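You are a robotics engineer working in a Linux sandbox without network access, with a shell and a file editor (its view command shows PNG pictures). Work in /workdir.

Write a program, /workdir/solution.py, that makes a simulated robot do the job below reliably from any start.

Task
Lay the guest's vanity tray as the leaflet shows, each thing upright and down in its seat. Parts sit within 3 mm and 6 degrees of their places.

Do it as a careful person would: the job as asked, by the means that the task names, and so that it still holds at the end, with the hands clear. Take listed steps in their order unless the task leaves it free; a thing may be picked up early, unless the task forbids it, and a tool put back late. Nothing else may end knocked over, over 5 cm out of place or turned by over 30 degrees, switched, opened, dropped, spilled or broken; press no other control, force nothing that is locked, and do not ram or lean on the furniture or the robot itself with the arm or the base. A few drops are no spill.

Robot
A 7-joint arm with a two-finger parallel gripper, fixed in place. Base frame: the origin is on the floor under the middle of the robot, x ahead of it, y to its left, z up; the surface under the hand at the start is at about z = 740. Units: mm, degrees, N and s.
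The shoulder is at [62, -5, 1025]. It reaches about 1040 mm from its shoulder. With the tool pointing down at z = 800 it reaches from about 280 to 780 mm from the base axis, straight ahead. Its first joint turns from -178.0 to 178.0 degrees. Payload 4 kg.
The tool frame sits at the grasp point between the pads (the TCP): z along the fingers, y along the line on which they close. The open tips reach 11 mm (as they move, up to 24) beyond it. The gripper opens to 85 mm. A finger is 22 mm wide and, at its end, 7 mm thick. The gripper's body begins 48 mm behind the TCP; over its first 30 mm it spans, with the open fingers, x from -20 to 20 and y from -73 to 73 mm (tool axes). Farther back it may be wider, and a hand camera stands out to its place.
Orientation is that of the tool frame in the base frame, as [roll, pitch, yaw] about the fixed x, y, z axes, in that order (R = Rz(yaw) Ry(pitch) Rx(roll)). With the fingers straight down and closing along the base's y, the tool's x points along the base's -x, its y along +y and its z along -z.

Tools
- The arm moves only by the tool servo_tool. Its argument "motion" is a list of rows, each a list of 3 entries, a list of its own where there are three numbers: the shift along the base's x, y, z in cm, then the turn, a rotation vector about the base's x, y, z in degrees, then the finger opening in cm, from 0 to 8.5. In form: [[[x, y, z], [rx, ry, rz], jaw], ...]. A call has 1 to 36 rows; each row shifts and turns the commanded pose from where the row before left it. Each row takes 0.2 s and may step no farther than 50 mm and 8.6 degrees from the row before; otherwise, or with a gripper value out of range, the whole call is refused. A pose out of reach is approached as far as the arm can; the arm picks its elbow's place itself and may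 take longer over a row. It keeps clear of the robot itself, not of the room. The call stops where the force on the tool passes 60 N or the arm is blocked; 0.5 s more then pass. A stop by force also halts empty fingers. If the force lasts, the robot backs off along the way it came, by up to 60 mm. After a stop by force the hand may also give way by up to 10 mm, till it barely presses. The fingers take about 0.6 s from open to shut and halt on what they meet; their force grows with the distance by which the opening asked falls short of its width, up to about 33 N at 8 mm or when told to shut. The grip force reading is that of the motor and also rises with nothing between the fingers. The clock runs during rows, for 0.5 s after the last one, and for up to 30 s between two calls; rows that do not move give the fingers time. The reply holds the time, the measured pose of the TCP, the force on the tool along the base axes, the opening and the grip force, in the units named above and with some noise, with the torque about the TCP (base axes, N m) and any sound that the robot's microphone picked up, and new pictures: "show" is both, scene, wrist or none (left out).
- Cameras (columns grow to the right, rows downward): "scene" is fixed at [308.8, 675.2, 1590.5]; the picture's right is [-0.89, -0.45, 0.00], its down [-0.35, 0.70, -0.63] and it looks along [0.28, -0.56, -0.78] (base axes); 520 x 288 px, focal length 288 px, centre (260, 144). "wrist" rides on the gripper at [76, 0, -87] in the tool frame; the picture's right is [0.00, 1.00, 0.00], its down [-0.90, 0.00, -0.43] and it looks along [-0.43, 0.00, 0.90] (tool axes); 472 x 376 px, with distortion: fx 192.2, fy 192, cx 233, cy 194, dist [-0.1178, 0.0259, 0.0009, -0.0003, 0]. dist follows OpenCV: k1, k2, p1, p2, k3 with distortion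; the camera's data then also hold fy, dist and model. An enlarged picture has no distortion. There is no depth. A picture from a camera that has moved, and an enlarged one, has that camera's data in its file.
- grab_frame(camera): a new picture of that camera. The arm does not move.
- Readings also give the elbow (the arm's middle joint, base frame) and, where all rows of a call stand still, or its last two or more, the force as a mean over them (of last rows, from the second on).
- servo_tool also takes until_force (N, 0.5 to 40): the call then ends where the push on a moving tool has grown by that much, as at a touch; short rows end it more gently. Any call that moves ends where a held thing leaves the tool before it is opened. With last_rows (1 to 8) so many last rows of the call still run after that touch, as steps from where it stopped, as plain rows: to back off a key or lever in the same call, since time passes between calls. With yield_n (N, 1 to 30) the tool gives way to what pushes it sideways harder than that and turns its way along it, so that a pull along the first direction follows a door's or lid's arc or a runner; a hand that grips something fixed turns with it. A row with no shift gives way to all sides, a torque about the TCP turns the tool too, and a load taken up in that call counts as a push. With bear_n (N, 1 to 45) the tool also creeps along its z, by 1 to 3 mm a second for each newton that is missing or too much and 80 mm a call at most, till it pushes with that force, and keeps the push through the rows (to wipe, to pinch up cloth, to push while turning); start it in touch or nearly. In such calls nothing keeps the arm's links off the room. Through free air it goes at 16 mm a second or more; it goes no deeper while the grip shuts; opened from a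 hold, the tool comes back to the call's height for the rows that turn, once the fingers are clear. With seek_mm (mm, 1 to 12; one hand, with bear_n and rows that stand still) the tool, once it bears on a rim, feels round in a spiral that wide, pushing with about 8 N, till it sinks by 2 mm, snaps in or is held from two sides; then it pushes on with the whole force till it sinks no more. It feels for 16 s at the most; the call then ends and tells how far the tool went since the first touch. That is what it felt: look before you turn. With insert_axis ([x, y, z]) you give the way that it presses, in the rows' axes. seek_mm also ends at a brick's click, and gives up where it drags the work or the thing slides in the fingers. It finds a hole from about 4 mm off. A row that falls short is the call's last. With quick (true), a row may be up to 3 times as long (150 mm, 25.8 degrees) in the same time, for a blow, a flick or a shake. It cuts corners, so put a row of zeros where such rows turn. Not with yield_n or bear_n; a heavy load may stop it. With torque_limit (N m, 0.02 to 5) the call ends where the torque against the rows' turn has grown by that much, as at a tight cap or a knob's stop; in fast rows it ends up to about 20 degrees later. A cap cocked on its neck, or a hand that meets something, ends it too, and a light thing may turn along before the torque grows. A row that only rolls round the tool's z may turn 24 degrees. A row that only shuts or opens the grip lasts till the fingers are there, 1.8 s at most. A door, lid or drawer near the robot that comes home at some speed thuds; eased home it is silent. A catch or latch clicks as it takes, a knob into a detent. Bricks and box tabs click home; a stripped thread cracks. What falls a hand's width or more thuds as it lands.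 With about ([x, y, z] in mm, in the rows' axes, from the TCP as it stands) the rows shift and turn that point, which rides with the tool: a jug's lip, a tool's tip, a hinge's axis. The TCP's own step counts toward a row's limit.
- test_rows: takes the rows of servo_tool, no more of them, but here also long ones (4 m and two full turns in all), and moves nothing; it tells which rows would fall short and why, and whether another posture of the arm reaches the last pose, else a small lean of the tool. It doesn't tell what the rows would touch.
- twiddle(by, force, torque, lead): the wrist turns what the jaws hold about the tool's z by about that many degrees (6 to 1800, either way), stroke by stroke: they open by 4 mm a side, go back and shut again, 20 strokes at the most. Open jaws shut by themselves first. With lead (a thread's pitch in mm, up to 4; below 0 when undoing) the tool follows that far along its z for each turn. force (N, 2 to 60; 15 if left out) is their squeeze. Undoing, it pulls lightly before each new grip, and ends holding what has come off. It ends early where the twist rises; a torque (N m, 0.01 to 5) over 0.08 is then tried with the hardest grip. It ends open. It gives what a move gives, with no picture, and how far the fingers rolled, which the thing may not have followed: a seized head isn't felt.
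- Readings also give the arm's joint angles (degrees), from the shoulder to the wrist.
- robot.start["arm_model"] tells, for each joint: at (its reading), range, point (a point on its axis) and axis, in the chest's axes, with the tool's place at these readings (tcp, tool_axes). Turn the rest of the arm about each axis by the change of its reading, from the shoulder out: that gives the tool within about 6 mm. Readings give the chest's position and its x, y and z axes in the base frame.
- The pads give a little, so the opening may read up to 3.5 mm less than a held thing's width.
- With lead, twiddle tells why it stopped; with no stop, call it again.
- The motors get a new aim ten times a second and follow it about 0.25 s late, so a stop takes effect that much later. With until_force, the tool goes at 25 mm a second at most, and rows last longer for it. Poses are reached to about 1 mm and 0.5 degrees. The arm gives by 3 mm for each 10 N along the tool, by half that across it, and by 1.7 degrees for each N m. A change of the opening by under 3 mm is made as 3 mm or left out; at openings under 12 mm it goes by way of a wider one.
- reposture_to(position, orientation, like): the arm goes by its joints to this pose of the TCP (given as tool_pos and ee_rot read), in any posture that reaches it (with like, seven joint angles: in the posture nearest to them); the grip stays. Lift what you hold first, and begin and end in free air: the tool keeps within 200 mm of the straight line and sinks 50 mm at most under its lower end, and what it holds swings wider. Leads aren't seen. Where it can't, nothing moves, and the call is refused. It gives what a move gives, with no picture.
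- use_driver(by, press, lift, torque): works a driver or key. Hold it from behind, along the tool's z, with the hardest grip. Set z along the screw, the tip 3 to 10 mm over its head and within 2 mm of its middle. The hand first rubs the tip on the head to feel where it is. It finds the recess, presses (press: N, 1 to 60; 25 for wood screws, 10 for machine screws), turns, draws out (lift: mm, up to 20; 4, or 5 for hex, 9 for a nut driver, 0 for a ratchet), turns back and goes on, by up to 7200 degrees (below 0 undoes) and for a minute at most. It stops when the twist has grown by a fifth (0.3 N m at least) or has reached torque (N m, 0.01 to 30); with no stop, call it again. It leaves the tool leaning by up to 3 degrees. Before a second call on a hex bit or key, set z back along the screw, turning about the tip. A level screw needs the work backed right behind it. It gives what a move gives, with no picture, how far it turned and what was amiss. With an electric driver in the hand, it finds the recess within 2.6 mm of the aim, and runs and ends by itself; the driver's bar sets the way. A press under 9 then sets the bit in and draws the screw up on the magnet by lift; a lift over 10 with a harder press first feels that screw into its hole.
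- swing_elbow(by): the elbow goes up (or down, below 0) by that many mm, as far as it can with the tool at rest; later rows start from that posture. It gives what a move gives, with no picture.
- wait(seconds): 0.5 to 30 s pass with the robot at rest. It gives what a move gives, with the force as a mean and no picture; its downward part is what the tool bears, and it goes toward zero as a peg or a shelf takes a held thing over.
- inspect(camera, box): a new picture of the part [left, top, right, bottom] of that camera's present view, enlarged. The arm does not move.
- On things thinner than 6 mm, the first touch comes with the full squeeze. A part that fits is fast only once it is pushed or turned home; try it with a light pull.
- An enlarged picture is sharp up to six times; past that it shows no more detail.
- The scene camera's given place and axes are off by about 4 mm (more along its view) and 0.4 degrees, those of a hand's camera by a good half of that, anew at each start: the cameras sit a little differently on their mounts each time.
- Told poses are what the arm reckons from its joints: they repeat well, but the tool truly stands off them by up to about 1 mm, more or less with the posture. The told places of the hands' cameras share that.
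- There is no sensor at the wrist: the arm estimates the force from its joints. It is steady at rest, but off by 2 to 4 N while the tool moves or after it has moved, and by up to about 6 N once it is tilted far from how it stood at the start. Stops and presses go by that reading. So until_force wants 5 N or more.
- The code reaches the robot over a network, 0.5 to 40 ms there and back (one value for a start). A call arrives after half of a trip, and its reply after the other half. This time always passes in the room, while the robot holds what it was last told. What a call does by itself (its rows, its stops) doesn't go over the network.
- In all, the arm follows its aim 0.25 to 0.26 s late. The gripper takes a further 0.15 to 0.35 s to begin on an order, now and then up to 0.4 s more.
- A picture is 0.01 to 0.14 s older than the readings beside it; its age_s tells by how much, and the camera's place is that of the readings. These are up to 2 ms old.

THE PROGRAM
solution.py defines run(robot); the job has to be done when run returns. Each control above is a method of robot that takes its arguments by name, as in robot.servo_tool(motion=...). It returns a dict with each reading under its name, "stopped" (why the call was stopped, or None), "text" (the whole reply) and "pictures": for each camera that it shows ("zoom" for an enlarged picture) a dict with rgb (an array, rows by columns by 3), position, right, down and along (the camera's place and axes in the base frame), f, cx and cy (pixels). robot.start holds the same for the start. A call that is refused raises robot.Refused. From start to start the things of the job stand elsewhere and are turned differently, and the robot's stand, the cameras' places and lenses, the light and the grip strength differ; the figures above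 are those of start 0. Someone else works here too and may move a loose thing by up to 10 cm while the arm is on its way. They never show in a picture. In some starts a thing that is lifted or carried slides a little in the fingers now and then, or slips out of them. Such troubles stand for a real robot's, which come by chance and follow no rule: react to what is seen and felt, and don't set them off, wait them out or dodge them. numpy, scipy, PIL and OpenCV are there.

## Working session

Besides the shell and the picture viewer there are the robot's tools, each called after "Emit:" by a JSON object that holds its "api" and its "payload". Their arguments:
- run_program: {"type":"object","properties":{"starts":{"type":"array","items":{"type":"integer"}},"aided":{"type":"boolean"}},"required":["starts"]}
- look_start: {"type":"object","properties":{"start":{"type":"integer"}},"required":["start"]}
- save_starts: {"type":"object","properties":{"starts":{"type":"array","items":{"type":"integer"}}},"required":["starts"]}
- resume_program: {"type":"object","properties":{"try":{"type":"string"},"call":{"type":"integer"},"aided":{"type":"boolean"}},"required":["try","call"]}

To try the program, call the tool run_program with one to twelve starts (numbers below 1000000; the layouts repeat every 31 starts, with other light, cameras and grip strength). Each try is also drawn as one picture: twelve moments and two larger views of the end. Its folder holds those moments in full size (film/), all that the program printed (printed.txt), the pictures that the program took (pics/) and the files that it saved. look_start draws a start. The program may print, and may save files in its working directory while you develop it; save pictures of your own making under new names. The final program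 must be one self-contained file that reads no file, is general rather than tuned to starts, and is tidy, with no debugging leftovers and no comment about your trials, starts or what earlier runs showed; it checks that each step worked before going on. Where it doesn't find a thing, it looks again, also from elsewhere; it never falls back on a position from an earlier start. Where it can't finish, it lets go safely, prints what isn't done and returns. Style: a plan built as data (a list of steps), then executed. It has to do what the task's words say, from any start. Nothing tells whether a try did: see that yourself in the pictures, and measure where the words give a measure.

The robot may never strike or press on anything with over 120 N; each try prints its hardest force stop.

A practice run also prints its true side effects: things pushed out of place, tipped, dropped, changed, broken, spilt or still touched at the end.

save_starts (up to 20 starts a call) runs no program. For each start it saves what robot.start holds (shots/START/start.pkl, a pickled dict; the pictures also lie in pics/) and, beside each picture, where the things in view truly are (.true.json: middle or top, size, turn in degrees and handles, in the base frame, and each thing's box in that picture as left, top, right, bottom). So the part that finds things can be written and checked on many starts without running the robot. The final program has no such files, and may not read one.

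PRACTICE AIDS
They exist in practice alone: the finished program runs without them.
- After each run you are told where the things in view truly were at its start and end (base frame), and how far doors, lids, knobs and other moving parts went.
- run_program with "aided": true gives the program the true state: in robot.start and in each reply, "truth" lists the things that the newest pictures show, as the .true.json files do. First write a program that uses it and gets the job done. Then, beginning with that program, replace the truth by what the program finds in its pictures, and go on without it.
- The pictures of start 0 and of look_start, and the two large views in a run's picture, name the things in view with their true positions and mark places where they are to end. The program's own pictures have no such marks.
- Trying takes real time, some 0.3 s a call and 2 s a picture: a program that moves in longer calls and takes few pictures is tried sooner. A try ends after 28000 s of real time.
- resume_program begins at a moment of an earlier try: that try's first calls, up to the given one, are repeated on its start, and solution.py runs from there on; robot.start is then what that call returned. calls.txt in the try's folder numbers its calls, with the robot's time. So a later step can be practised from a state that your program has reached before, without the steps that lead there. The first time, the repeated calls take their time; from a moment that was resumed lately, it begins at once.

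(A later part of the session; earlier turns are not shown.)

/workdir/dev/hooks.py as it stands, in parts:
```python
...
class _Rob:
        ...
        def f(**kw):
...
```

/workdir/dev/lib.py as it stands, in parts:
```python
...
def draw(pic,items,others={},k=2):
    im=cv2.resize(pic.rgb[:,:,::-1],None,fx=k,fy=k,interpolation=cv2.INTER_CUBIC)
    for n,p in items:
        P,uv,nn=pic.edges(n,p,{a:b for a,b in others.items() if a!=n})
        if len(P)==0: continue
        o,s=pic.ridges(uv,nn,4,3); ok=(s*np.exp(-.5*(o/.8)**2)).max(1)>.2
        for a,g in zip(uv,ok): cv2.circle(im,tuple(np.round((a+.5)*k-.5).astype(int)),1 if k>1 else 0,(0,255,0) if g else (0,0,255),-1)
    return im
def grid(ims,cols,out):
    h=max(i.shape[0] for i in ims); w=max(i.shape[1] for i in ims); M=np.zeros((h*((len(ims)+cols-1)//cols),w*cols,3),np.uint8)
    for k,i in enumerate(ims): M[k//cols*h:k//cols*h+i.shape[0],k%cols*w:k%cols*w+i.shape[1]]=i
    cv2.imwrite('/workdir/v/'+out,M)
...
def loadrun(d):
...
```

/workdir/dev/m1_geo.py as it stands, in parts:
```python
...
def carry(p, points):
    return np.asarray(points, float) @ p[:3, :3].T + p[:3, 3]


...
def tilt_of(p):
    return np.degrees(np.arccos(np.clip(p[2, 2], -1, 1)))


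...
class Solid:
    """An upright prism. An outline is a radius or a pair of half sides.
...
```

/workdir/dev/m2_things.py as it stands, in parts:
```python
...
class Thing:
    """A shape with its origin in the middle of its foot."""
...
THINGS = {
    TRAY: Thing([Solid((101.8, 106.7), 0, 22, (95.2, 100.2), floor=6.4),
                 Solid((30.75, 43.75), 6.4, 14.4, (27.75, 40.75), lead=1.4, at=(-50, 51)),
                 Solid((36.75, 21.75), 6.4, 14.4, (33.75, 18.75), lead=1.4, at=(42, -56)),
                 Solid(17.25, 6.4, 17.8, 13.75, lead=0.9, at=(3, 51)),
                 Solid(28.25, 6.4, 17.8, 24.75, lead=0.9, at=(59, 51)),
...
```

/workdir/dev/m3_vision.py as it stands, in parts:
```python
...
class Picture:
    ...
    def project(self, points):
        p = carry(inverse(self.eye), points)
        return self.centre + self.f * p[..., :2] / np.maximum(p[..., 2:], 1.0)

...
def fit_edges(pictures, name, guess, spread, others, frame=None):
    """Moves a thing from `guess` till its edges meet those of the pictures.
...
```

Emit:
{"api": "run_program", "payload": {"starts": [0,2,3,4], "aided": true}}

```text
start 0: the program ran to its end; ended at 917 s after 496 calls; force stops 0; side effects: none; picture: runs/014_start0/film.png
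truly, at the start (base frame, mm): vanity tray middle [605.0, 93.0, 751.0], turned -94.0 degrees; divider strip middle [573.0, 299.0, 762.0], turned 172.0 degrees; soap rest middle [526.0, 396.0, 756.0], turned -98.0 degrees; guest soap middle [645.0, 380.0, 760.0], turned -98.0 degrees; lotion miniature middle [583.0, -188.0, 785.0], turned -93.0 degrees; cotton jar middle [664.0, -286.0, 780.0], turned -93.0 degrees; jar stopper middle [574.0, -282.0, 759.0], turned -93.0 degrees; pumice stone middle [507.0, -222.0, 758.0], turned -93.0 degrees; rinsing cup middle [668.0, -192.0, 786.0], turned -93.0 degrees; jar parts tray middle [591.0, -236.0, 746.0], turned -93.0 degrees
truly, at the end (base frame, mm): vanity tray middle [606.0, 94.0, 751.0], turned -94.0 degrees; divider strip middle [560.0, 347.0, 747.0], turned 174.0 degrees; soap rest middle [661.0, 140.0, 758.0], turned -94.0 degrees; guest soap middle [660.0, 141.0, 766.0], turned -94.0 degrees; lotion miniature middle [658.0, 87.0, 787.0], turned -82.0 degrees; cotton jar middle [654.0, 32.0, 782.0], turned -7.0 degrees; jar stopper middle [653.0, 32.0, 825.0], turned -67.0 degrees; pumice stone middle [547.0, 55.0, 760.0], turned 86.0 degrees; rinsing cup middle [554.0, 148.0, 788.0], turned -63.0 degrees; vanity tray leaflet middle [938.0, 120.0, 873.0], turned -104.0 degrees; jar parts tray middle [591.0, -236.0, 746.0], turned -93.0 degrees; soap parts tray middle [581.0, 353.0, 748.0], turned -98.0 degrees
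Trouble: dropped on purpose.
Trouble: the fingers did not close on the divider strip.
Trouble: the arm met something on its way.
Trouble: the arm met something on its way.
Trouble: the arm met something on its way.
Trouble: the arm met something on its way.
Trouble: dropped on purpose.
Trouble: dropped on purpose.
Trouble: dropped on purpose.
Trouble: dropped on purpose.
Trouble: there is no room to take the pumice stone.
Trouble: there is no room to take the pumice stone.
Trouble: there is no room to take the pumice stone.
Trouble: there is no room to take the pumice stone.
Trouble: there is no room to take the pumice stone.
Not laid: divider strip, pumice stone.

start 2: the program ran to its end; ended at 594 s after 323 calls; force stops 0; side effects: none; picture: runs/014_start2/film.png
truly, at the start (base frame, mm): vanity tray middle [544.0, 154.0, 751.0], turned -98.0 degrees; divider strip middle [525.0, 378.0, 762.0], turned 171.0 degrees; soap rest middle [480.0, 476.0, 756.0], turned -99.0 degrees; guest soap middle [598.0, 457.0, 760.0], turned -99.0 degrees; lotion miniature middle [552.0, -126.0, 785.0], turned -90.0 degrees; cotton jar middle [637.0, -219.0, 780.0], turned -90.0 degrees; jar stopper middle [547.0, -220.0, 759.0], turned -90.0 degrees; pumice stone middle [477.0, -163.0, 758.0], turned -90.0 degrees; rinsing cup middle [637.0, -125.0, 786.0], turned -90.0 degrees; soap parts tray middle [533.0, 432.0, 748.0], turned -99.0 degrees
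truly, at the end (base frame, mm): vanity tray middle [545.0, 155.0, 751.0], turned -98.0 degrees; divider strip middle [537.0, 156.0, 764.0], turned -98.0 degrees; soap rest middle [602.0, 198.0, 758.0], turned -98.0 degrees; guest soap middle [602.0, 198.0, 766.0], turned -97.0 degrees; lotion miniature middle [596.0, 145.0, 787.0], turned -68.0 degrees; cotton jar middle [587.0, 90.0, 782.0], turned -18.0 degrees; jar stopper middle [588.0, 90.0, 825.0], turned -69.0 degrees; pumice stone middle [483.0, 121.0, 760.0], turned 82.0 degrees; rinsing cup middle [497.0, 214.0, 788.0], turned -57.0 degrees; jar parts tray middle [562.0, -173.0, 746.0], turned -90.0 degrees; soap parts tray middle [533.0, 432.0, 748.0], turned -99.0 degrees; vanity tray leaflet middle [918.0, 15.0, 873.0], turned -104.0 degrees
Trouble: dropped on purpose.
Trouble: the part slipped out of the fingers.
Trouble: dropped on purpose.
Trouble: dropped on purpose.
The tray is laid.

start 3: the program ran to its end; ended at 1269 s after 671 calls; force stops 0; side effects: none; picture: runs/014_start3/film.png
truly, at the start (base frame, mm): vanity tray middle [639.0, 122.0, 751.0], turned -85.0 degrees; divider strip middle [615.0, 351.0, 762.0], turned 178.0 degrees; soap rest middle [558.0, 443.0, 756.0], turned -92.0 degrees; guest soap middle [678.0, 438.0, 760.0], turned -92.0 degrees; lotion miniature middle [675.0, -144.0, 785.0], turned -84.0 degrees; cotton jar middle [769.0, -230.0, 780.0], turned -84.0 degrees; jar stopper middle [679.0, -238.0, 759.0], turned -84.0 degrees; pumice stone middle [604.0, -189.0, 758.0], turned -84.0 degrees; rinsing cup middle [760.0, -136.0, 786.0], turned -84.0 degrees; jar parts tray middle [690.0, -190.0, 746.0], turned -84.0 degrees
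truly, at the end (base frame, mm): vanity tray middle [639.0, 122.0, 751.0], turned -85.0 degrees; divider strip middle [615.0, 328.0, 755.0], turned 179.0 degrees; soap rest middle [685.0, 176.0, 758.0], turned -85.0 degrees; guest soap middle [684.0, 176.0, 766.0], turned -84.0 degrees; lotion miniature middle [691.0, 123.0, 787.0], turned -166.0 degrees; cotton jar middle [769.0, -230.0, 780.0], turned -84.0 degrees; jar stopper middle [679.0, -238.0, 759.0], turned -84.0 degrees; pumice stone middle [587.0, 75.0, 760.0], turned 95.0 degrees; rinsing cup middle [760.0, -136.0, 786.0], turned -84.0 degrees; jar parts tray middle [690.0, -190.0, 746.0], turned -84.0 degrees; vanity tray leaflet middle [995.0, 105.0, 873.0], turned -98.0 degrees; soap parts tray middle [615.0, 403.0, 748.0], turned -91.0 degrees
Trouble: dropped on purpose.
Trouble: the fingers did not close on the divider strip.
Trouble: the part slipped out of the fingers.
Trouble: the fingers did not close on the divider strip.
Trouble: the fingers did not close on the divider strip.
Trouble: the part slipped out of the fingers.
Trouble: dropped on purpose.
Trouble: the soap rest is gone from its place.
Trouble: the soap rest is gone from its place.
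Trouble: dropped on purpose.
Trouble: dropped on purpose.
Trouble: the arm does not get where it should.
Trouble: the arm does not get where it should.
Trouble: the arm does not get where it should.
Trouble: the arm does not get where it should.
Trouble: the arm does not get where it should.
Trouble: the arm does not get where it should.
Trouble: the arm does not get where it should.
Trouble: the arm does not get where it should.
Trouble: the arm does not get where it should.
Trouble: the arm does not get where it should.
Trouble: dropped on purpose.
Trouble: the arm does not get where it should.
Trouble: the arm does not get where it should.
Trouble: the arm does not get where it should.
Trouble: the arm does not get where it should.
Trouble: the arm does not get where it should.
Trouble: the arm does not get where it should.
Not laid: divider strip, cotton jar, jar stopper, rinsing cup.

start 4: the program ran to its end; ended at 630 s after 343 calls; force stops 0; side effects: none; picture: runs/014_start4/film.png
truly, at the start (base frame, mm): vanity tray middle [608.0, 17.0, 751.0], turned -91.0 degrees; divider strip middle [602.0, 231.0, 762.0], turned -159.0 degrees; soap rest middle [514.0, 293.0, 756.0], turned -69.0 degrees; guest soap middle [626.0, 336.0, 760.0], turned -69.0 degrees; lotion miniature middle [608.0, -210.0, 785.0], turned -92.0 degrees; cotton jar middle [689.0, -308.0, 780.0], turned -92.0 degrees; jar stopper middle [599.0, -304.0, 759.0], turned -92.0 degrees; pumice stone middle [532.0, -244.0, 758.0], turned -92.0 degrees; rinsing cup middle [693.0, -214.0, 786.0], turned -92.0 degrees; jar parts tray middle [616.0, -258.0, 746.0], turned -92.0 degrees
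truly, at the end (base frame, mm): vanity tray middle [608.0, 17.0, 751.0], turned -91.0 degrees; divider strip middle [602.0, 17.0, 764.0], turned -91.0 degrees; soap rest middle [661.0, 66.0, 758.0], turned -91.0 degrees; guest soap middle [661.0, 66.0, 766.0], turned -91.0 degrees; lotion miniature middle [660.0, 12.0, 787.0], turned -79.0 degrees; cotton jar middle [659.0, -43.0, 782.0], turned -94.0 degrees; jar stopper middle [659.0, -43.0, 825.0], turned -64.0 degrees; pumice stone middle [552.0, -24.0, 760.0], turned -91.0 degrees; rinsing cup middle [554.0, 67.0, 788.0], turned -67.0 degrees; soap parts tray middle [586.0, 294.0, 748.0], turned -69.0 degrees; vanity tray leaflet middle [907.0, -16.0, 873.0], turned -90.0 degrees; jar parts tray middle [616.0, -258.0, 746.0], turned -92.0 degrees
Trouble: dropped on purpose.
Trouble: dropped on purpose.
Trouble: the arm does not get where it should.
Trouble: the arm does not get where it should.
Trouble: the arm does not get where it should.
Trouble: the arm does not get where it should.
Trouble: the arm does not get where it should.
The tray is laid.
```

```bash
cd /workdir; cat > f.sh <<'EOF'
# f.sh run pattern nlines [k-th match] : log without the routine lines
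grep -v -e "^  #.*pic" -e KEYS /workdir/runs/$1/dbg.txt | awk -v pat="$2" -v k=${4:-1} '$0~pat{c++} c>=k' | awk '/^take_stock/{s=1;print;next} /^(lay|MISHAP)/{s=0} {if(!s|| /spot|MOVED|STOP/)print}' | grep -v -e "^seated" -e "fit vanity" | awk '/\(5, 5, 6, 10/{n++; if(n>0)next} {print}' | cut -c1-${5:-170} | head -$3
EOF
bash f.sh 014_start0 "NOTE DROP" 75
```

```text
   NOTE DROP divider strip h 44 tilt 36
  #21 t=44 1 [572.7, 299.0, 821.4] [-143.9, -0.1, -7.9] F [-0.1, -1.0, -1.8] op 30.8   
      MOVED divider strip [576.0, 315.0, 755.0] yaw 172.0 tilt 59 [744.0, 767.0] was [575.0, 308.0, 809.0]
  #22 t=46 3 [572.6, 299.0, 821.4] [-143.9, -0.1, -7.9] F [-0.2, -1.0, -1.7] op 30.8   
MISHAP lay dropped on purpose
free_hand
  #23 t=47 1 [572.7, 299.0, 821.4] [-143.9, -0.1, -7.9] F [-0.1, -0.9, -1.8] op 40.8   
  #24 t=49 6 [572.5, 299.1, 905.4] [-143.9, -0.1, -7.9] F [0.8, -0.9, -1.8] op 40.8   
take_stock
      spot divider strip 1.30 [578.5, 312.8, 742.3] yaw 172.1 tilt 0.0
      spot divider strip 1.71 [574.1, 296.1, 744.6] yaw 172.3 tilt 90.0
lay divider strip
trace divider strip
  #35 t=72 11 [537.9, 330.6, 905.1] [-179.8, 0.1, 156.3] F [2.1, -3.1, -2.3] op 84.8   
  #37 t=75 13 [586.4, 355.2, 905.3] [-179.7, -0.1, 76.4] F [1.2, -3.6, -2.0] op 84.8   
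  #39 t=78 15 [618.0, 304.1, 905.3] [180.0, 0.1, -13.9] F [1.4, -2.1, -2.8] op 84.8   
  #41 t=81 13 [574.7, 271.6, 905.1] [179.9, 0.2, -93.8] F [1.7, -3.1, -3.1] op 84.8   
      spot divider strip 1.71 [579.1, 333.2, 751.8] yaw -8.0 tilt 90.0
      spot divider strip 1.40 [575.1, 296.9, 746.8] yaw 172.1 tilt 90.0
      spot divider strip 1.68 [572.0, 298.7, 739.5] yaw 172.0 tilt 90.0
      spot divider strip 1.21 [570.4, 316.1, 747.8] yaw 172.2 tilt 0.0
      fit divider strip (2, 2, 2, 3, 3, 3) q=0.75/0.45 [573.8, 298.5, 760.5] yaw 172.1 tilt 112.2 by [-0.0, 0.0, 0.1]
grasp_by_edge divider strip
   NOTE lean 0 opening 59.179860327241656 target 
approach divider strip
  #43 t=90 14 [577.1, 314.3, 904.9] [179.8, 0.1, -8.0] F [0.0, -2.7, -1.6] op 58.8   
      fit divider strip (5, 5, 0, 0, 0, 2.6) q=0.76/0.39 [578.7, 331.9, 746.9] yaw 172.5 tilt 67.8 by [0.3, 0.6, 0.0]
  #45 t=91 4 [576.5, 315.4, 789.8] [-180.0, -0.2, -7.6] F [2.3, -2.0, -2.5] op 58.8   
      MOVED divider strip [559.0, 341.0, 747.0] yaw 172.0 tilt 90 [744.0, 750.0] was [576.0, 315.0, 755.0]
      fit divider strip (5, 5, 0, 0, 0, 2.6) q=0.18/0.09 [574.3, 328.2, 746.9] yaw 172.1 tilt 67.8 by [-4.4, -3.7, 0.0]
      spot divider strip 1.59 [556.0, 323.7, 747.0] yaw 171.5 tilt 90.0
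   NOTE approach false divider strip
grasp_by_edge divider strip
   NOTE lean 37 opening 59.80000000000007 target 
approach divider strip
  #48 t=94 7 [576.4, 315.0, 905.6] [-179.9, -0.3, -7.6] F [1.8, -3.9, -2.1] op 58.8   
  #49 t=95 3 [558.1, 341.4, 904.6] [-180.0, -0.2, -8.5] F [0.7, -3.6, -1.8] op 58.8   
      fit divider strip (5, 5, 0, 0, 0, 2.6) q=0.98/0.50 [556.0, 323.7, 747.0] yaw 171.6 tilt 90.0 by [0.0, -0.0, 0.0]
  #51 t=97 6 [559.3, 345.9, 783.6] [-179.2, -0.3, -8.3] F [0.4, 0.4, 5.7] op 60.8   
  #52 t=98 1 [559.0, 337.5, 773.1] [179.7, 0.0, -8.6] F [1.7, -1.0, 4.3] op 63.6   
      MOVED soap rest [526.0, 388.0, 766.0] yaw -98.0 tilt 24 [744.0, 788.0] was [526.0, 396.0, 756.0]
  #53 t=99 1 [558.8, 341.9, 775.0] [179.6, 0.2, -8.5] F [1.0, -2.5, 0.7] op 62.8   
      MOVED soap rest [527.0, 395.0, 756.0] yaw -98.0 tilt 0 [744.0, 768.0] was [526.0, 388.0, 766.0]
      fit divider strip (5, 5, 0, 0, 0, 2.6) q=0.88/0.47 [555.9, 323.1, 747.0] yaw 171.7 tilt 90.0 by [-0.1, -0.6, 0.0]
  #55 t=100 3 until=8 [558.5, 342.0, 768.9] [179.8, 0.1, -8.5] F [3.6, -2.5, 4.8] op 64.0   
      MOVED soap rest [526.0, 392.0, 762.0] yaw -98.0 tilt 13 [744.0, 779.0] was [527.0, 395.0, 756.0]
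take divider strip
  #56 t=102 1 [557.9, 340.7, 767.7] [179.7, 0.0, -8.5] F [0.9, -3.5, 3.7] op 28.3   
      MOVED divider strip [560.0, 348.0, 747.0] yaw 174.0 tilt 90 [744.0, 750.0] was [559.0, 341.0, 747.0]
      TRUTH soap rest [525.0, 396.0, 756.0] yaw -95.0 tilt 0 [744.0, 768.0] was [526.0, 392.0, 762.0]
MISHAP take the fingers did not close on the divider strip
free_hand
  #57 t=104 1 [557.9, 339.7, 768.6] [179.6, 0.0, -8.5] F [1.7, -2.8, -0.6] op 39.6   
      TRUTH soap rest [525.0, 398.0, 756.0] yaw -94.0 tilt 0 [744.0, 768.0] was [525.0, 396.0, 756.0]
  #58 t=106 8 [557.4, 339.6, 902.1] [179.6, 0.0, -8.5] F [0.9, -3.4, -2.9] op 37.9   
  #59 t=106 1 [557.8, 341.1, 904.5] [-180.0, 0.3, -8.0] F [1.5, -4.3, -2.9] op 37.9   
take_stock
lay divider strip
trace divider strip
  #70 t=129 12 [519.8, 355.9, 904.2] [-179.9, 0.0, 159.2] F [0.5, -2.6, -1.6] op 85.2   
  #72 t=133 13 [565.8, 382.0, 904.6] [-179.8, 0.0, 79.6] F [-0.2, -3.4, -1.1] op 85.2   
  #74 t=136 15 [599.6, 333.6, 904.5] [179.9, -0.2, -10.7] F [2.1, -2.8, -2.1] op 85.2   
  #76 t=139 13 [559.5, 300.0, 904.2] [-179.9, 0.0, -90.6] F [1.6, -2.6, -2.2] op 85.2   
      spot divider strip 1.88 [558.8, 329.9, 745.7] yaw 174.1 tilt 90.0
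      spot divider strip 1.67 [557.9, 329.5, 746.3] yaw 174.2 tilt 90.0
      spot divider strip 1.86 [556.8, 330.5, 745.9] yaw 174.2 tilt 90.0
      spot divider strip 1.86 [557.7, 330.0, 747.5] yaw 174.3 tilt 90.0
      fit divider strip (2, 2, 2, 3, 3, 3) q=0.97/0.59 [561.4, 365.7, 747.4] yaw -5.8 tilt 90.3 by [0.0, -0.0, 0.0]
grasp_by_edge divider strip
   NOTE lean 0 opening 59.83024364315668 target 
approach divider strip
  #78 t=147 14 [560.8, 347.9, 904.3] [-179.9, 0.2, -5.7] F [2.7, -2.7, -2.7] op 60.4   
      fit divider strip (5, 5, 0, 0, 0, 2.6) q=0.94/0.49 [557.4, 329.4, 747.2] yaw -5.9 tilt 89.7 by [-0.4, -0.7, 0.0]
  #80 t=149 6 [560.7, 351.4, 783.9] [-179.0, -0.2, -5.6] F [0.4, 2.0, 7.2] op 61.9   
  #81 t=150 1 [560.7, 351.9, 782.5] [-178.9, -0.4, -6.1] F [-1.2, 5.3, 13.8] op 63.6   
```

```bash
cd /workdir; bash f.sh 014_start0 "NOTE DROP pumice" 200 | grep -v "fit \(divider\|soap\|guest\|lotion\|cotton\|jar\|rinsing\)" | grep -v "^  #" | head -48; echo; grep -h "MOVED divider" runs/009*/dbg.txt runs/01[0-3]*/dbg.txt | head
```

```text
   NOTE DROP pumice stone h 37 tilt 21
      MOVED pumice stone [500.0, -229.0, 758.0] yaw -91.0 tilt 0 [744.0, 772.0] was [505.0, -229.0, 796.0]
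MISHAP lay dropped on purpose
free_hand
take_stock
      spot pumice stone 1.79 [498.9, -228.8, 739.2] yaw 88.5 tilt 0.0
      spot pumice stone 1.17 [484.7, -221.8, 761.2] yaw 94.0 tilt 90.0
lay pumice stone
trace pumice stone
      spot pumice stone 1.55 [500.6, -229.7, 743.3] yaw 88.4 tilt 0.0
      spot pumice stone 1.37 [490.1, -230.2, 739.0] yaw 88.1 tilt 0.0
      spot pumice stone 1.52 [500.7, -229.5, 746.5] yaw 88.3 tilt 0.0
      spot pumice stone 1.51 [500.2, -228.8, 746.3] yaw 88.6 tilt 0.0
      fit pumice stone (2, 2, 2, 3, 3, 3) q=0.86/0.53 [500.9, -228.6, 745.4] yaw 88.5 tilt 1.7 by [0.0, -0.0, 0.0]
grasp_for_seat pumice stone
   -> lean 0 opening 60 target [547.3, 56.2, 746.0] yaw -94.1 tilt 0.0
approach pumice stone
      fit pumice stone (5, 5, 0, 0, 0, 5) q=0.96/0.65 [499.5, -228.7, 746.0] yaw 88.7 tilt 0.0 by [-0.9, -0.0, 0.0]
      fit pumice stone (3, 3, 0, 0, 0, 3) q=1.00/0.68 [499.5, -228.1, 744.0] yaw 88.6 tilt 0.0 by [-0.0, 0.6, 0.0]
      fit pumice stone (5, 5, 0, 0, 0, 5) q=0.67/0.39 [499.2, -228.0, 744.0] yaw 88.3 tilt 0.0 by [-0.3, 0.1, 0.0]
take pumice stone
put pumice stone
      TRUTH pumice stone [499.0, -229.0, 800.0] yaw -91.0 tilt 0 [786.0, 814.0] was [499.0, -229.0, 758.0]
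      TRUTH pumice stone [547.0, 57.0, 799.0] yaw 87.0 tilt 0 [785.0, 813.0] was [499.0, -229.0, 800.0]
      fit pumice stone (1.2, 0.6, 0.6, 0, 0, 0.3) q=0.79/0.49 [548.1, 57.4, 786.4] yaw -93.8 tilt 0.1 by [0.7, 1.6, 1.1]
      fit pumice stone (3, 0.6, 6, 0, 0, 0.3) q=0.80/0.48 [548.1, 57.5, 786.5] yaw -93.7 tilt 0.1 by [0.7, 1.7, 1.2]
      fit pumice stone (5, 1, 7, 1, 10, 1) q=0.76/0.50 [548.2, 58.0, 787.2] yaw -93.5 tilt 1.6 by [0.8, 2.3, 1.9]
      TRUTH pumice stone [547.0, 55.0, 773.0] yaw 87.0 tilt 0 [758.0, 787.0] was [547.0, 57.0, 799.0]
      fit pumice stone (1.2, 0.6, 0.6, 0, 0, 0.3) q=0.79/0.54 [547.6, 56.0, 759.9] yaw -94.0 tilt 0.1 by [0.4, 1.7, 0.9]
      fit pumice stone (3, 0.6, 6, 0, 0, 0.3) q=0.79/0.54 [547.6, 56.0, 760.1] yaw -94.0 tilt 0.1 by [0.4, 1.8, 1.1]
      fit pumice stone (5, 1, 7, 1, 10, 1) q=0.79/0.54 [547.7, 56.0, 760.0] yaw -93.9 tilt 0.2 by [0.5, 1.7, 1.0]
      TRUTH pumice stone [547.0, 55.0, 760.0] yaw 87.0 tilt 0 [746.0, 774.0] was [547.0, 55.0, 773.0]
let_go
review
      fit pumice stone (0.4, 0.4, 0, 0, 0, 1) q=0.71/0.41 [546.9, 54.6, 746.0] yaw -93.0 tilt 0.0 by [-0.4, -1.5, 0.0]
      fit pumice stone (3, 3, 4, 4, 4, 2) q=0.77/0.50 [550.1, 57.5, 750.1] yaw -93.8 tilt 5.0 by [2.9, 1.5, 1.1]
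lay rinsing cup
grasp_for_seat rinsing cup
   -> lean 0 opening 80 target [553.7, 147.8, 746.0] yaw 25.9 tilt 0.0
approach rinsing cup
take rinsing cup
      TRUTH rinsing cup [668.0, -192.0, 818.0] yaw -93.0 tilt 0 [776.0, 861.0] was [668.0, -192.0, 787.0]
      TRUTH rinsing cup [671.0, -204.0, 821.0] yaw -94.0 tilt 24 [768.0, 874.0] was [668.0, -192.0, 818.0]
   NOTE DROP rinsing cup h 31 tilt 24
      MOVED rinsing cup [676.0, -221.0, 787.0] yaw -87.0 tilt 1 [744.0, 830.0] was [671.0, -204.0, 821.0]
MISHAP lay dropped on purpose
free_hand
take_stock

      MOVED divider strip [600.0, 93.0, 764.0] yaw -94.0 tilt 0 [746.0, 782.0] was [598.0, 93.0, 764.0]
      MOVED divider strip [615.0, 349.0, 762.0] yaw 178.0 tilt 0 [744.0, 781.0] was [615.0, 351.0, 762.0]
      MOVED divider strip [630.0, 120.0, 764.0] yaw -85.0 tilt 0 [746.0, 782.0] was [632.0, 121.0, 764.0]
      MOVED divider strip [588.0, 372.0, 762.0] yaw -177.0 tilt 0 [744.0, 780.0] was [588.0, 374.0, 762.0]
      MOVED divider strip [660.0, 13.0, 764.0] yaw -94.0 tilt 0 [746.0, 782.0] was [658.0, 13.0, 764.0]
      MOVED divider strip [420.0, -404.0, 758.0] yaw 132.0 tilt 0 [740.0, 776.0] was [420.0, -404.0, 779.0]
```

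```bash
cd /workdir; grep -v -e "^  #.*pic" runs/014_start4/dbg.txt | grep -B12 -A3 -m1 "does not get" | cut -c1-170; echo ....;  grep -v -e "^  #.*pic" runs/014_start4/dbg.txt | grep -A14 -m1 "tip_over" | cut -c1-170; echo ....; grep -v -e "^  #.*pic" runs/014_start3/dbg.txt | grep -B12 -A3 -m1 "does not get" | cut -c1-170; grep -c tip_over runs/014*/dbg.txt
```

```text
      fit vanity tray (2, 2, 0, 0, 0, 0.7) q=0.86/0.61 [607.5, 16.5, 740.0] yaw -91.3 tilt 0.0 by [0.0, -0.1, 0.0]
  #299 t=563 12 until=8 [552.5, 67.0, 819.2] [180.0, -0.3, 13.4] F [-0.7, 1.0, 0.6] op 55.1  stopped in row 11 
      TRUTH rinsing cup [554.0, 67.0, 789.0] yaw -67.0 tilt 0 [746.0, 831.0] was [554.0, 68.0, 805.0]
let_go
  #300 t=564 1 [552.6, 66.9, 819.3] [180.0, -0.3, 13.4] F [-0.3, 1.3, 0.2] op 65.6   
  #301 t=566 6 [552.8, 67.5, 863.3] [180.0, -0.4, 13.4] F [0.4, 0.9, 0.3] op 65.6   
review
  #302 t=567 3 [552.7, 67.4, 905.3] [180.0, -0.4, 13.4] F [0.0, 0.1, -1.0] op 85.3   
  #303 t=570 12 [612.3, 54.9, 905.1] [-179.9, 0.1, 81.4] F [-0.9, 0.7, 0.3] op 85.3   
  #305 t=575 24 [614.6, -5.2, 904.5] [179.9, 0.1, -42.9] F [-0.4, 0.3, 1.2] op 85.3   
  #306 t=576 7 [612.5, -6.9, 904.2] [-179.6, 0.0, -43.8] F [1.7, 1.1, -1.4] op 85.3   
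  #307 t=576 7 [611.6, -8.8, 904.4] [-179.6, 0.0, -44.3] F [0.1, 0.5, -1.0] op 85.3   
MISHAP review the arm does not get where it should
free_hand
take_stock
  #308 t=579 8 [487.5, -178.6, 1019.7] [-179.4, -20.1, -20.2] F [-0.3, 1.2, -1.0] op 85.3   
....
....
  #401 t=778 4 [654.5, -142.6, 801.4] [179.8, -45.2, -2.7] F [0.1, 0.6, 1.5] op 50.4   
      fit lotion miniature (5, 5, 0, 0, 0, 5) q=0.80/0.53 [699.5, -143.8, 758.7] yaw -92.7 tilt 90.3 by [0.2, 0.5, 0.0]
  #403 t=781 8 until=8 [654.7, -141.7, 771.0] [179.9, -45.1, -2.7] F [1.4, -1.0, 2.7] op 50.4   
take lotion miniature
  #404 t=782 1 [654.6, -142.2, 772.0] [-179.9, -45.4, -2.8] F [-1.0, 1.4, 3.0] op 25.6   
set_down
  #405 t=784 7 [654.4, -142.0, 841.8] [-179.8, -45.4, -2.8] F [0.9, -0.1, 1.8] op 25.6   
      TRUTH lotion miniature [660.0, -142.0, 827.0] yaw -93.0 tilt 90 [812.0, 842.0] was [660.0, -142.0, 757.0]
  #406 t=788 23 [549.5, -183.9, 841.4] [179.8, 14.1, -46.5] F [1.0, -0.3, 1.9] op 25.6   
      TRUTH lotion miniature [543.0, -176.0, 829.0] yaw -129.0 tilt 30 [786.0, 872.0] was [660.0, -142.0, 827.0]
  #407 t=789 10 [548.4, -182.5, 841.6] [-180.0, 14.5, -47.0] F [0.7, -0.1, 0.2] op 25.6   
  #408 t=790 10 [547.9, -181.1, 841.9] [-180.0, 14.5, -46.4] F [-0.8, 0.5, -0.4] op 25.6   
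MISHAP set_down the arm does not get where it should
free_hand
set_down
  #409 t=791 3 [549.2, -179.4, 866.9] [179.7, 14.5, -46.0] F [-1.0, 0.4, 1.4] op 25.6   
runs/014_start0/dbg.txt:0
runs/014_start2/dbg.txt:0
runs/014_start3/dbg.txt:4
runs/014_start4/dbg.txt:0
```

```bash
cd /workdir; sed -n '300,310p' runs/014_start4/calls.txt | cut -c1-250; grep -A16 -m2 "^tip_over" runs/014_start3/dbg.txt | grep -v pic | cut -c1-190; grep -e "^  #" runs/014_start3/dbg.txt | grep -A3 "\] \[" | grep "op [0-9.]* \[" | tail -12 | cut -c1-190
```

```text
300 564.0 s servo_tool
301 565.7 s servo_tool
302 566.8 s servo_tool
303 569.7 s servo_tool
304 569.7 s inspect
305 574.6 s servo_tool
306 575.5 s servo_tool
307 576.4 s servo_tool
308 578.7 s servo_tool
309 578.7 s inspect
310 581.6 s servo_tool
tip_over divider strip
  #80 t=159 11 [613.9, 328.8, 905.0] [-180.0, -0.8, -1.4] F [-1.1, -0.4, 0.4] op 25.9 [20.0, 56.0, -31.0, 49.0, 26.0, 80.0, -45.0]  
      TRUTH divider strip [615.0, 335.0, 755.0] yaw 179.0 tilt 117 [744.0, 766.0] was [615.0, 330.0, 754.0]
      TRUTH guest soap [676.0, 445.0, 760.0] yaw -91.0 tilt 0 [744.0, 776.0] was [678.0, 443.0, 760.0]
MISHAP tip_over the part slipped out of the fingers
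free_hand
take_stock
  #81 t=162 14 [488.6, -178.4, 1020.1] [-180.0, -19.7, -19.9] F [-0.8, 2.2, 1.2] op 85.1   
  #83 t=164 8 [511.2, 90.6, 1020.0] [179.9, -19.7, 10.3] F [-0.2, 0.2, 1.5] op 85.1   
  #85 t=166 8 [397.9, 334.6, 1020.1] [179.8, -20.1, 40.1] F [-0.1, 0.9, 2.7] op 85.1   
      fit vanity tray (5, 5, 0, 0, 0, 1.7) q=0.81/0.59 [637.6, 121.9, 740.0] yaw -84.9 tilt 0.0 by [-1.2, 0.9, 0.0]
      fit pumice stone (4, 4, 0, 0, 0, 4) q=0.66/0.51 [607.9, -188.0, 740.8] yaw 95.8 tilt 0.0 by [-0.2, -0.1, 0.0]
      fit soap rest (4, 4, 0, 0, 0, 4) q=0.86/0.48 [555.0, 445.3, 746.3] yaw 88.6 tilt 0.0 by [-1.0, 0.8, 0.0]
      fit lotion miniature (4, 4, 0, 0, 0, 0) q=0.62/0.44 [674.4, -144.2, 745.1] yaw 0.0 tilt 0.0 by [-0.3, -0.1, 0.0]
--
tip_over divider strip
  #157 t=308 11 [614.1, 323.5, 904.2] [179.9, 0.0, -0.4] F [-0.8, 2.7, -1.6] op 25.9 [14.0, 61.0, -53.0, 48.0, 45.0, 86.0, -51.0]  
      TRUTH divider strip [615.0, 330.0, 755.0] yaw 179.0 tilt 118 [744.0, 766.0] was [615.0, 325.0, 753.0]
      TRUTH guest soap [675.0, 443.0, 760.0] yaw -90.0 tilt 0 [744.0, 776.0] was [676.0, 441.0, 760.0]
MISHAP tip_over the part slipped out of the fingers
free_hand
take_stock
  #158 t=312 14 [487.7, -178.5, 1020.1] [179.8, -20.1, -20.0] F [0.7, 1.0, 1.2] op 85.1   
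  #160 t=314 8 [511.6, 90.6, 1019.7] [179.6, -19.9, 10.3] F [-1.2, 0.4, 2.4] op 85.1   
  #162 t=316 8 [398.1, 334.0, 1019.2] [179.7, -19.8, 40.3] F [0.4, -0.2, 0.2] op 85.1   
      fit vanity tray (5, 5, 0, 0, 0, 1.7) q=0.81/0.59 [637.4, 121.7, 740.0] yaw -84.9 tilt 0.0 by [-1.5, 0.5, 0.0]
      fit pumice stone (4, 4, 0, 0, 0, 4) q=0.66/0.53 [607.7, -188.4, 740.8] yaw 96.1 tilt 0.0 by [0.3, 0.2, 0.0]
      fit soap rest (4, 4, 0, 0, 0, 4) q=0.83/0.48 [553.8, 439.9, 746.3] yaw 89.7 tilt 0.0 by [-0.5, -0.9, 0.0]
      fit lotion miniature (4, 4, 0, 0, 0, 0) q=0.63/0.45 [674.2, -144.5, 745.1] yaw 0.0 tilt 0.0 by [-0.1, 0.1, 0.0]
  #80 t=159 11 [613.9, 328.8, 905.0] [-180.0, -0.8, -1.4] F [-1.1, -0.4, 0.4] op 25.9 [20.0, 56.0, -31.0, 49.0, 26.0, 80.0, -45.0]  
  #157 t=308 11 [614.1, 323.5, 904.2] [179.9, 0.0, -0.4] F [-0.8, 2.7, -1.6] op 25.9 [14.0, 61.0, -53.0, 48.0, 45.0, 86.0, -51.0]  
```

```bash
cd /workdir; cp solution.py dev/old/sol_014.py; cat > solution.py <<'EOF'
def run(robot):
    print(robot.start['text'][:900])
    r = robot.test_rows(motion=[[[0,0,0],[0,0,-25],8.5]])
    print(r['text'])
    r = robot.servo_tool(motion=[[[0,0,0],[0,0,-5],8.5]]*3)
    print(r['text'])
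    print([ (j['range']) for j in robot.start.get('arm_model',{}).get('joints',[])] if 'arm_model' in robot.start else list(robot.start))
EOF
python3 -c "
import pickle; s=pickle.load(open('/workdir/shots/0/start.pkl','rb')); print(s['arm_model'])"
```

```text
{'at': [18.42, 18.84, 43.4, 94.42, -13.49, 72.1, -152.34], 'range': [[-175.0, 175.0], [-126.0, 126.0], [-175.0, 175.0], [2.0, 145.0], [-175.0, 175.0], [-117.0, 117.0], [-175.0, 175.0]], 'point': [[60.0, 0.0, -128.4], [61.7, -5.1, 0.0], [128.2, 10.3, 199.1], [195.1, 37.5, 396.8], [373.3, -48.7, 331.4], [462.7, -95.3, 298.9], [462.9, -95.2, 131.5]], 'axis': [[0.0, 0.0, 1.0], [-0.3161, 0.9487, 0.0], [-0.3063, -0.1021, -0.9464], [0.3873, 0.8948, -0.2219], [-0.8434, 0.4411, 0.3068], [0.4635, 0.8861, 0.0001], [-0.0005, 0.0001, 1.0]], 'slides': [False, False, False, False, False, False, False], 'tcp': [463.0, -95.2, -10.6], 'tool_axes': [[-1.0, -0.0008, -0.0005], [-0.0008, 1.0, -0.0001], [0.0005, -0.0001, -1.0]]}
```

Emit:
{"api": "resume_program", "payload": {"try": "014_start4", "call": 305}}

```text
start 4: the program ran to its end; ended at 575 s after 2 calls; force stops 0; side effects: none; picture: runs/015_start4/film.png
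truly, at the start (base frame, mm): vanity tray middle [608.0, 17.0, 751.0], turned -91.0 degrees; divider strip middle [602.0, 231.0, 762.0], turned -159.0 degrees; soap rest middle [514.0, 293.0, 756.0], turned -69.0 degrees; guest soap middle [626.0, 336.0, 760.0], turned -69.0 degrees; lotion miniature middle [608.0, -210.0, 785.0], turned -92.0 degrees; cotton jar middle [689.0, -308.0, 780.0], turned -92.0 degrees; jar stopper middle [599.0, -304.0, 759.0], turned -92.0 degrees; pumice stone middle [532.0, -244.0, 758.0], turned -92.0 degrees; rinsing cup middle [693.0, -214.0, 786.0], turned -92.0 degrees; jar parts tray middle [616.0, -258.0, 746.0], turned -92.0 degrees
truly, at the end (base frame, mm): vanity tray middle [608.0, 17.0, 751.0], turned -91.0 degrees; divider strip middle [602.0, 17.0, 764.0], turned -91.0 degrees; soap rest middle [661.0, 66.0, 758.0], turned -91.0 degrees; guest soap middle [661.0, 66.0, 766.0], turned -91.0 degrees; lotion miniature middle [660.0, 12.0, 787.0], turned -79.0 degrees; cotton jar middle [659.0, -43.0, 782.0], turned -94.0 degrees; jar stopper middle [659.0, -43.0, 825.0], turned -64.0 degrees; pumice stone middle [552.0, -24.0, 760.0], turned -91.0 degrees; rinsing cup middle [554.0, 67.0, 788.0], turned -67.0 degrees; vanity tray leaflet middle [907.0, -16.0, 873.0], turned -90.0 degrees; jar parts tray middle [616.0, -258.0, 746.0], turned -92.0 degrees; soap parts tray middle [586.0, 294.0, 748.0], turned -69.0 degrees
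t: 574.6
tool_pos: [614.6, -5.5, 904.3]
ee_rot: [179.9, 0.1, -42.9]
force: [-0.4, 0.3, 1.2]
ft_torque: [-0.04, -0.12, 0.19]
opening: 85.3
grip_force: 0.0
joint angles: [31.1, 82.3, 116.4, 76.6, 91.9, -117.4, -175.2]
elbow: [425.0, 203.1, 1074.9]
out of reach, approached as far as the arm can: row 19 (row 19: joint 6, 7 at its end (1 is at the shoulder); short by 3.0 mm and 6.0 degrees)
joints allow a turn about the tool's z of: [0.0, -350.0]
chest position: [-0.1, 0.1, 1024.7]
chest axes: [[1.0, 0.0, 0.0], [0.0, 1.0, 0.0], [0.0, 0.0, 1.0]]
would fall short: row 1 (row 1: joint 6, 7 at its end (1 is at the shoulder); short by 0.0 mm and 25.0 degrees; another posture of the arm reaches the last pose)
t: 575.3
tool_pos: [613.8, -6.0, 904.5]
ee_rot: [179.9, 0.1, -43.4]
force: [-0.1, 0.6, 2.4]
ft_torque: [0.1, -0.07, 0.27]
opening: 85.3
grip_force: 0.1
joint angles: [31.1, 82.3, 116.3, 76.8, 92.0, -117.4, -175.5]
elbow: [425.1, 204.1, 1075.1]
out of reach, approached as far as the arm can: row 1 (row 1: joint 6, 7 at its end (1 is at the shoulder); short by 1.0 mm and 5.0 degrees)
joints allow a turn about the tool's z of: [0.0, -350.0]
chest position: [-0.1, 0.1, 1024.7]
chest axes: [[1.0, 0.0, 0.0], [0.0, 1.0, 0.0], [0.0, 0.0, 1.0]]
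[]
```

```bash
cd /workdir; grep -v -e "^  #.*pic" runs/014_start0/dbg.txt | grep -B22 -m1 "no room to take the pum" | grep -e pumice -e "^trace" -e review| cut -c1-150; grep "fit pumice stone (\(0.4\|3, 3, 4\|2, 2, 2\)" runs/014_start0/dbg.txt | tail -12 | cut -c1-150; cd dev; cat > t_crop.py <<'EOF'
from lib import *
import sys
# t_crop.py run part stackword first count zoom : crops round a part with its last fit
r,name,word,first,count,k=sys.argv[1:7]; k=float(k); L=loadrun(r); name=[n for n in THINGS if name in n][0]
vs=[v for v in L if word in v['stack'] and any(f[0]==name for f in v['fits'])][int(first):][:int(count)]; ims=[]
for v in vs:
    p=v['P']; f=[f for f in v['fits'] if f[0]==name][int(sys.argv[7]) if len(sys.argv)>7 else -1]
    im=draw(p,[(name,f[1])],f[5],k=k); c=(p.project(carry(f[1],THINGS[name].middle))*k).astype(int)
    im=cv2.copyMakeBorder(im,400,400,400,400,0); h=190
    ims.append(im[c[1]+400-h:c[1]+400+h,c[0]+400-h:c[0]+400+h]); t=v['T'].get(name,{}); print(v['n'],t.get('centre'),t.get('tilt'),np.round(carry(f[1],THINGS[name].middle),1),round(tilt_of(f[1])),round(f[2],2))
grid(ims,4,'a.png')
EOF
python3 t_crop.py 014_start0 pumice trace 0 8 2.3
```

```text
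      spot pumice stone 1.30 [548.1, 58.3, 743.2] yaw 85.6 tilt 0.0
      spot pumice stone 1.05 [539.2, 53.6, 760.5] yaw 85.3 tilt 90.0
      spot pumice stone 1.37 [534.7, 58.7, 770.0] yaw 86.3 tilt 90.0
      spot pumice stone 1.42 [536.5, 51.0, 760.0] yaw 85.9 tilt 90.0
      fit pumice stone (5, 5, 6, 10, 10, 10) q=0.58/0.29 [550.4, 55.1, 747.0] yaw -95.1 tilt 10.0 by [0.1, -2.9, -3.6]
      fit pumice stone (5, 5, 6, 10, 10, 10) q=0.61/0.33 [547.9, 55.6, 746.9] yaw 85.5 tilt 3.3 by [-0.1, -2.7, 3.8]
      fit pumice stone (5, 5, 6, 10, 10, 10) q=0.34/0.21 [529.1, 43.3, 772.6] yaw -40.4 tilt 84.5 by [2.6, -4.2, -8.3]
      fit pumice stone (5, 5, 6, 10, 10, 10) q=0.34/0.21 [557.0, 42.1, 775.4] yaw -40.4 tilt 95.5 by [2.5, -4.1, -5.6]
      fit pumice stone (5, 5, 6, 10, 10, 10) q=0.46/0.29 [533.6, 58.9, 768.4] yaw 85.8 tilt 116.0 by [-5.6, 5.3, 7.9]
      fit pumice stone (5, 5, 6, 10, 10, 10) q=0.46/0.29 [558.8, 56.9, 756.1] yaw -94.2 tilt 64.0 by [-8.4, 5.6, -4.4]
      fit pumice stone (5, 5, 6, 10, 10, 10) q=0.48/0.26 [532.8, 62.1, 769.8] yaw 86.1 tilt 101.5 by [-6.3, 8.5, 9.2]
      fit pumice stone (5, 5, 6, 10, 10, 10) q=0.53/0.31 [533.2, 62.0, 768.8] yaw 86.4 tilt 96.3 by [-1.4, 3.3, -1.1]
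      fit pumice stone (5, 5, 6, 10, 10, 10) q=0.53/0.31 [561.1, 60.4, 765.7] yaw -93.6 tilt 83.7 by [-1.6, 3.5, -4.2]
      fit pumice stone (5, 5, 6, 10, 10, 10) q=0.53/0.31 [533.2, 62.0, 768.8] yaw 86.4 tilt 96.3 by [-1.4, 3.3, -1.2]
      fit pumice stone (5, 5, 6, 10, 10, 10) q=0.52/0.30 [533.8, 51.0, 766.6] yaw 86.6 tilt 87.4 by [-2.7, -0.0, 6.6]
      fit pumice stone (5, 5, 6, 10, 10, 10) q=0.52/0.30 [561.8, 49.2, 767.8] yaw -93.4 tilt 92.6 by [-2.7, 0.3, 7.9]
      fit pumice stone (5, 5, 6, 10, 10, 10) q=0.52/0.30 [533.8, 51.0, 766.6] yaw 86.6 tilt 87.4 by [-2.7, 0.0, 6.6]
      fit pumice stone (2, 2, 2, 3, 3, 3) q=0.53/0.31 [533.2, 62.0, 768.8] yaw 86.4 tilt 96.4 by [0.0, 0.0, 0.0]
grasp_for_table pumice stone
MISHAP grasp_for_table there is no room to take the pumice stone
      fit pumice stone (0.4, 0.4, 0, 0, 0, 1) q=0.30/0.22 [547.2, 56.5, 746.0] yaw -94.1 tilt 0.0 by [-0.2, 0.3, 0.0]
      fit pumice stone (3, 3, 4, 4, 4, 2) q=0.64/0.39 [549.3, 50.6, 744.9] yaw -93.7 tilt 1.4 by [2.0, -5.6, -4.1]
      fit pumice stone (2, 2, 2, 3, 3, 3) q=0.86/0.53 [500.9, -228.6, 745.4] yaw 88.5 tilt 1.7 by [0.0, -0.0, 0.0]
      fit pumice stone (0.4, 0.4, 0, 0, 0, 1) q=0.71/0.41 [546.9, 54.6, 746.0] yaw -93.0 tilt 0.0 by [-0.4, -1.5, 0.0]
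      fit pumice stone (3, 3, 4, 4, 4, 2) q=0.77/0.50 [550.1, 57.5, 750.1] yaw -93.8 tilt 5.0 by [2.9, 1.5, 1.1]
      fit pumice stone (0.4, 0.4, 0, 0, 0, 1) q=0.45/0.28 [547.5, 56.2, 746.0] yaw -93.5 tilt 0.0 by [0.1, 0.3, 0.0]
      fit pumice stone (3, 3, 4, 4, 4, 2) q=0.74/0.47 [550.3, 57.3, 750.2] yaw -94.2 tilt 4.6 by [2.9, 1.3, 1.2]
      fit pumice stone (2, 2, 2, 3, 3, 3) q=0.63/0.31 [546.6, 55.1, 746.7] yaw -95.2 tilt 1.9 by [-0.2, -0.0, -0.0]
      fit pumice stone (0.4, 0.4, 0, 0, 0, 1) q=0.75/0.44 [547.0, 54.8, 746.0] yaw -93.1 tilt 0.0 by [-0.4, -1.7, 0.0]
      fit pumice stone (3, 3, 4, 4, 4, 2) q=0.81/0.54 [550.3, 58.1, 750.5] yaw -94.4 tilt 5.2 by [2.9, 1.5, 1.5]
      fit pumice stone (2, 2, 2, 3, 3, 3) q=0.53/0.31 [533.2, 62.0, 768.8] yaw 86.4 tilt 96.4 by [0.0, 0.0, 0.0]
334 [500.0, -229.0, 758.0] 0 [ 500.4 -228.6  759.5] 2 0.86
336 [500.0, -229.0, 758.0] 0 [ 500.4 -228.6  759.5] 2 0.86
338 [500.0, -229.0, 758.0] 0 [ 500.4 -228.6  759.5] 2 0.86
340 [500.0, -229.0, 758.0] 0 [ 500.4 -228.6  759.5] 2 0.86
393 [547.0, 55.0, 760.0] 0 [547.1  55.3 760.7] 2 0.63
395 [547.0, 55.0, 760.0] 0 [547.1  55.3 760.7] 2 0.63
397 [547.0, 55.0, 760.0] 0 [547.1  55.3 760.7] 2 0.63
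399 [547.0, 55.0, 760.0] 0 [547.1  55.3 760.7] 2 0.63
```

View /workdir/v/a.png

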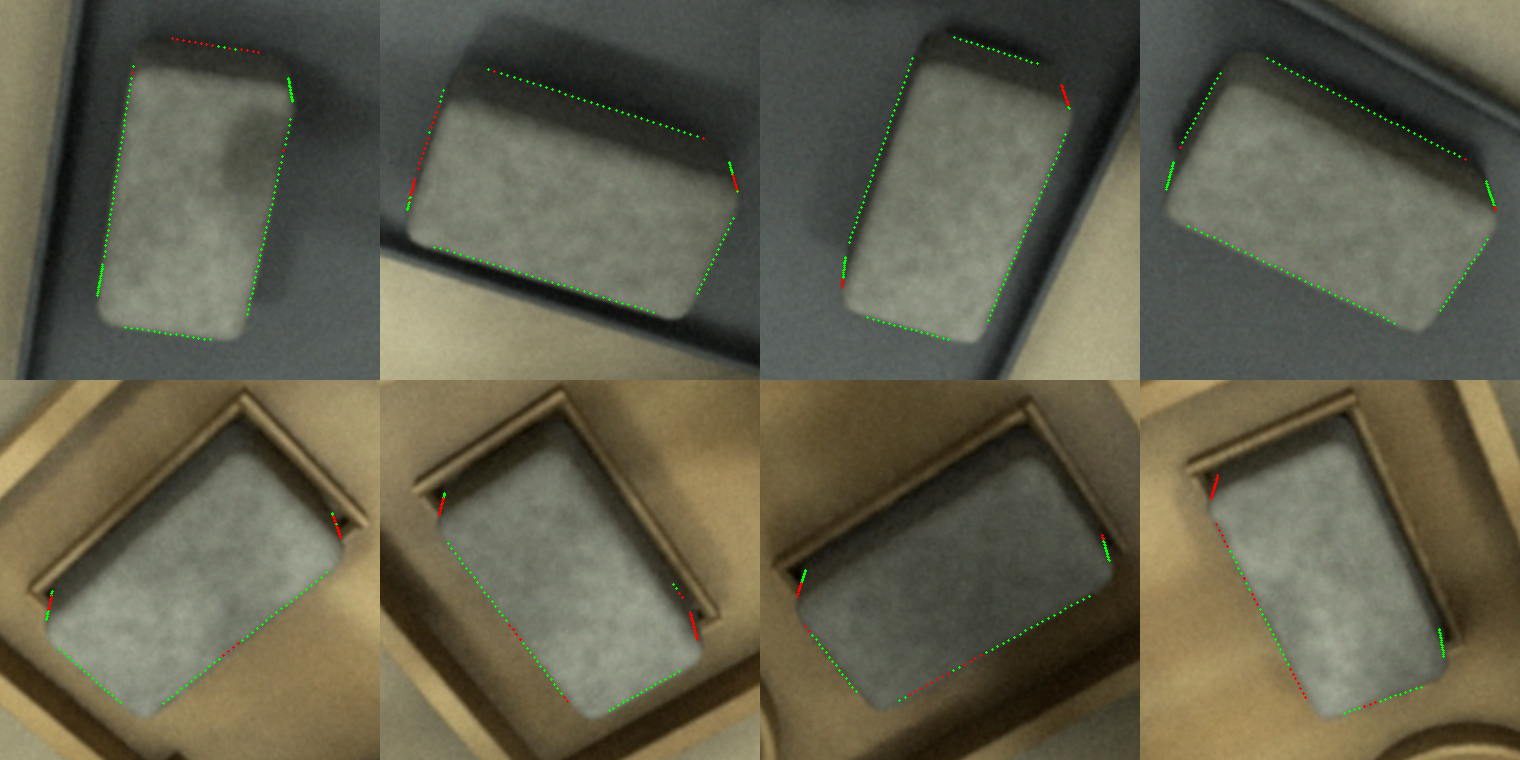

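```bash
cd /workdir/dev; cat > cal3.py <<'EOF'
from lib import *
import sys,os
from scipy.optimize import minimize
name=[n for n in THINGS if sys.argv[1] in n][0]
sets=[]
for d in sorted(glob.glob('/workdir/runs/01[34]*')):
    L=loadrun(os.path.basename(d)); T={}
    for i,v in enumerate(L):
        T.update(v['T']); t=v['T'].get(name)
        if not t or t['tilt']>0 or v['held'] is not None: continue
        fs=[f for f in v['fits'] if f[0]==name]
        if fs and 'approach' in v['stack'] and abs(t['foot_top_z'][0]-744)<.6 and fs[-1][2]>.7 and abs(fs[-1][1][2,3]-744)<.3:
            sets.append((d,v['P'],fs[-1][1],fs[-1][5]))
print(len(sets))
s0=THINGS[name].solids[0]
def cost(p,verbose=False):
    THINGS[name]=Thing([Solid((p[0],p[1]),0,p[2],rounding=p[3])],THINGS[name].colours,180)
    tot=[]
    for d,P,pl,oth in sets:
        f=fit_edges([P],name,pl,(1,1,0,0,0,1),oth); tot.append(f.score)
    return -np.mean(tot)
p=np.array([*s0.outline,s0.z1,s0.rounding]); print(p,cost(p))
a,b={'pumice stone':(33,18),'guest soap':(21,34)}[name]; h={'pumice stone':28,'guest soap':32}[name]
for r in (3,4,5,6,7,8): print(r,[round(cost([a+e,b+e,h,r]),3) for e in (-.4,0,.4)],flush=True)
EOF
(python3 cal3.py pumice > /tmp/a.txt & python3 cal3.py guest > /tmp/b.txt; wait); cat /tmp/a.txt /tmp/b.txt
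```

```text
23
[33.1 17.8 28.1  6.1] -0.6615302692288938
3 [np.float64(-0.626), np.float64(-0.415), np.float64(-0.398)]
4 [np.float64(-0.673), np.float64(-0.499), np.float64(-0.405)]
5 [np.float64(-0.609), np.float64(-0.619), np.float64(-0.417)]
6 [np.float64(-0.557), np.float64(-0.623), np.float64(-0.509)]
7 [np.float64(-0.518), np.float64(-0.585), np.float64(-0.547)]
8 [np.float64(-0.479), np.float64(-0.589), np.float64(-0.543)]
34
[21.  34.  32.   7.5] -0.8391484197448281
3 [np.float64(-0.604), np.float64(-0.453), np.float64(-0.448)]
4 [np.float64(-0.683), np.float64(-0.493), np.float64(-0.469)]
5 [np.float64(-0.746), np.float64(-0.563), np.float64(-0.488)]
6 [np.float64(-0.759), np.float64(-0.662), np.float64(-0.502)]
7 [np.float64(-0.623), np.float64(-0.813), np.float64(-0.516)]
8 [np.float64(-0.527), np.float64(-0.808), np.float64(-0.622)]
```

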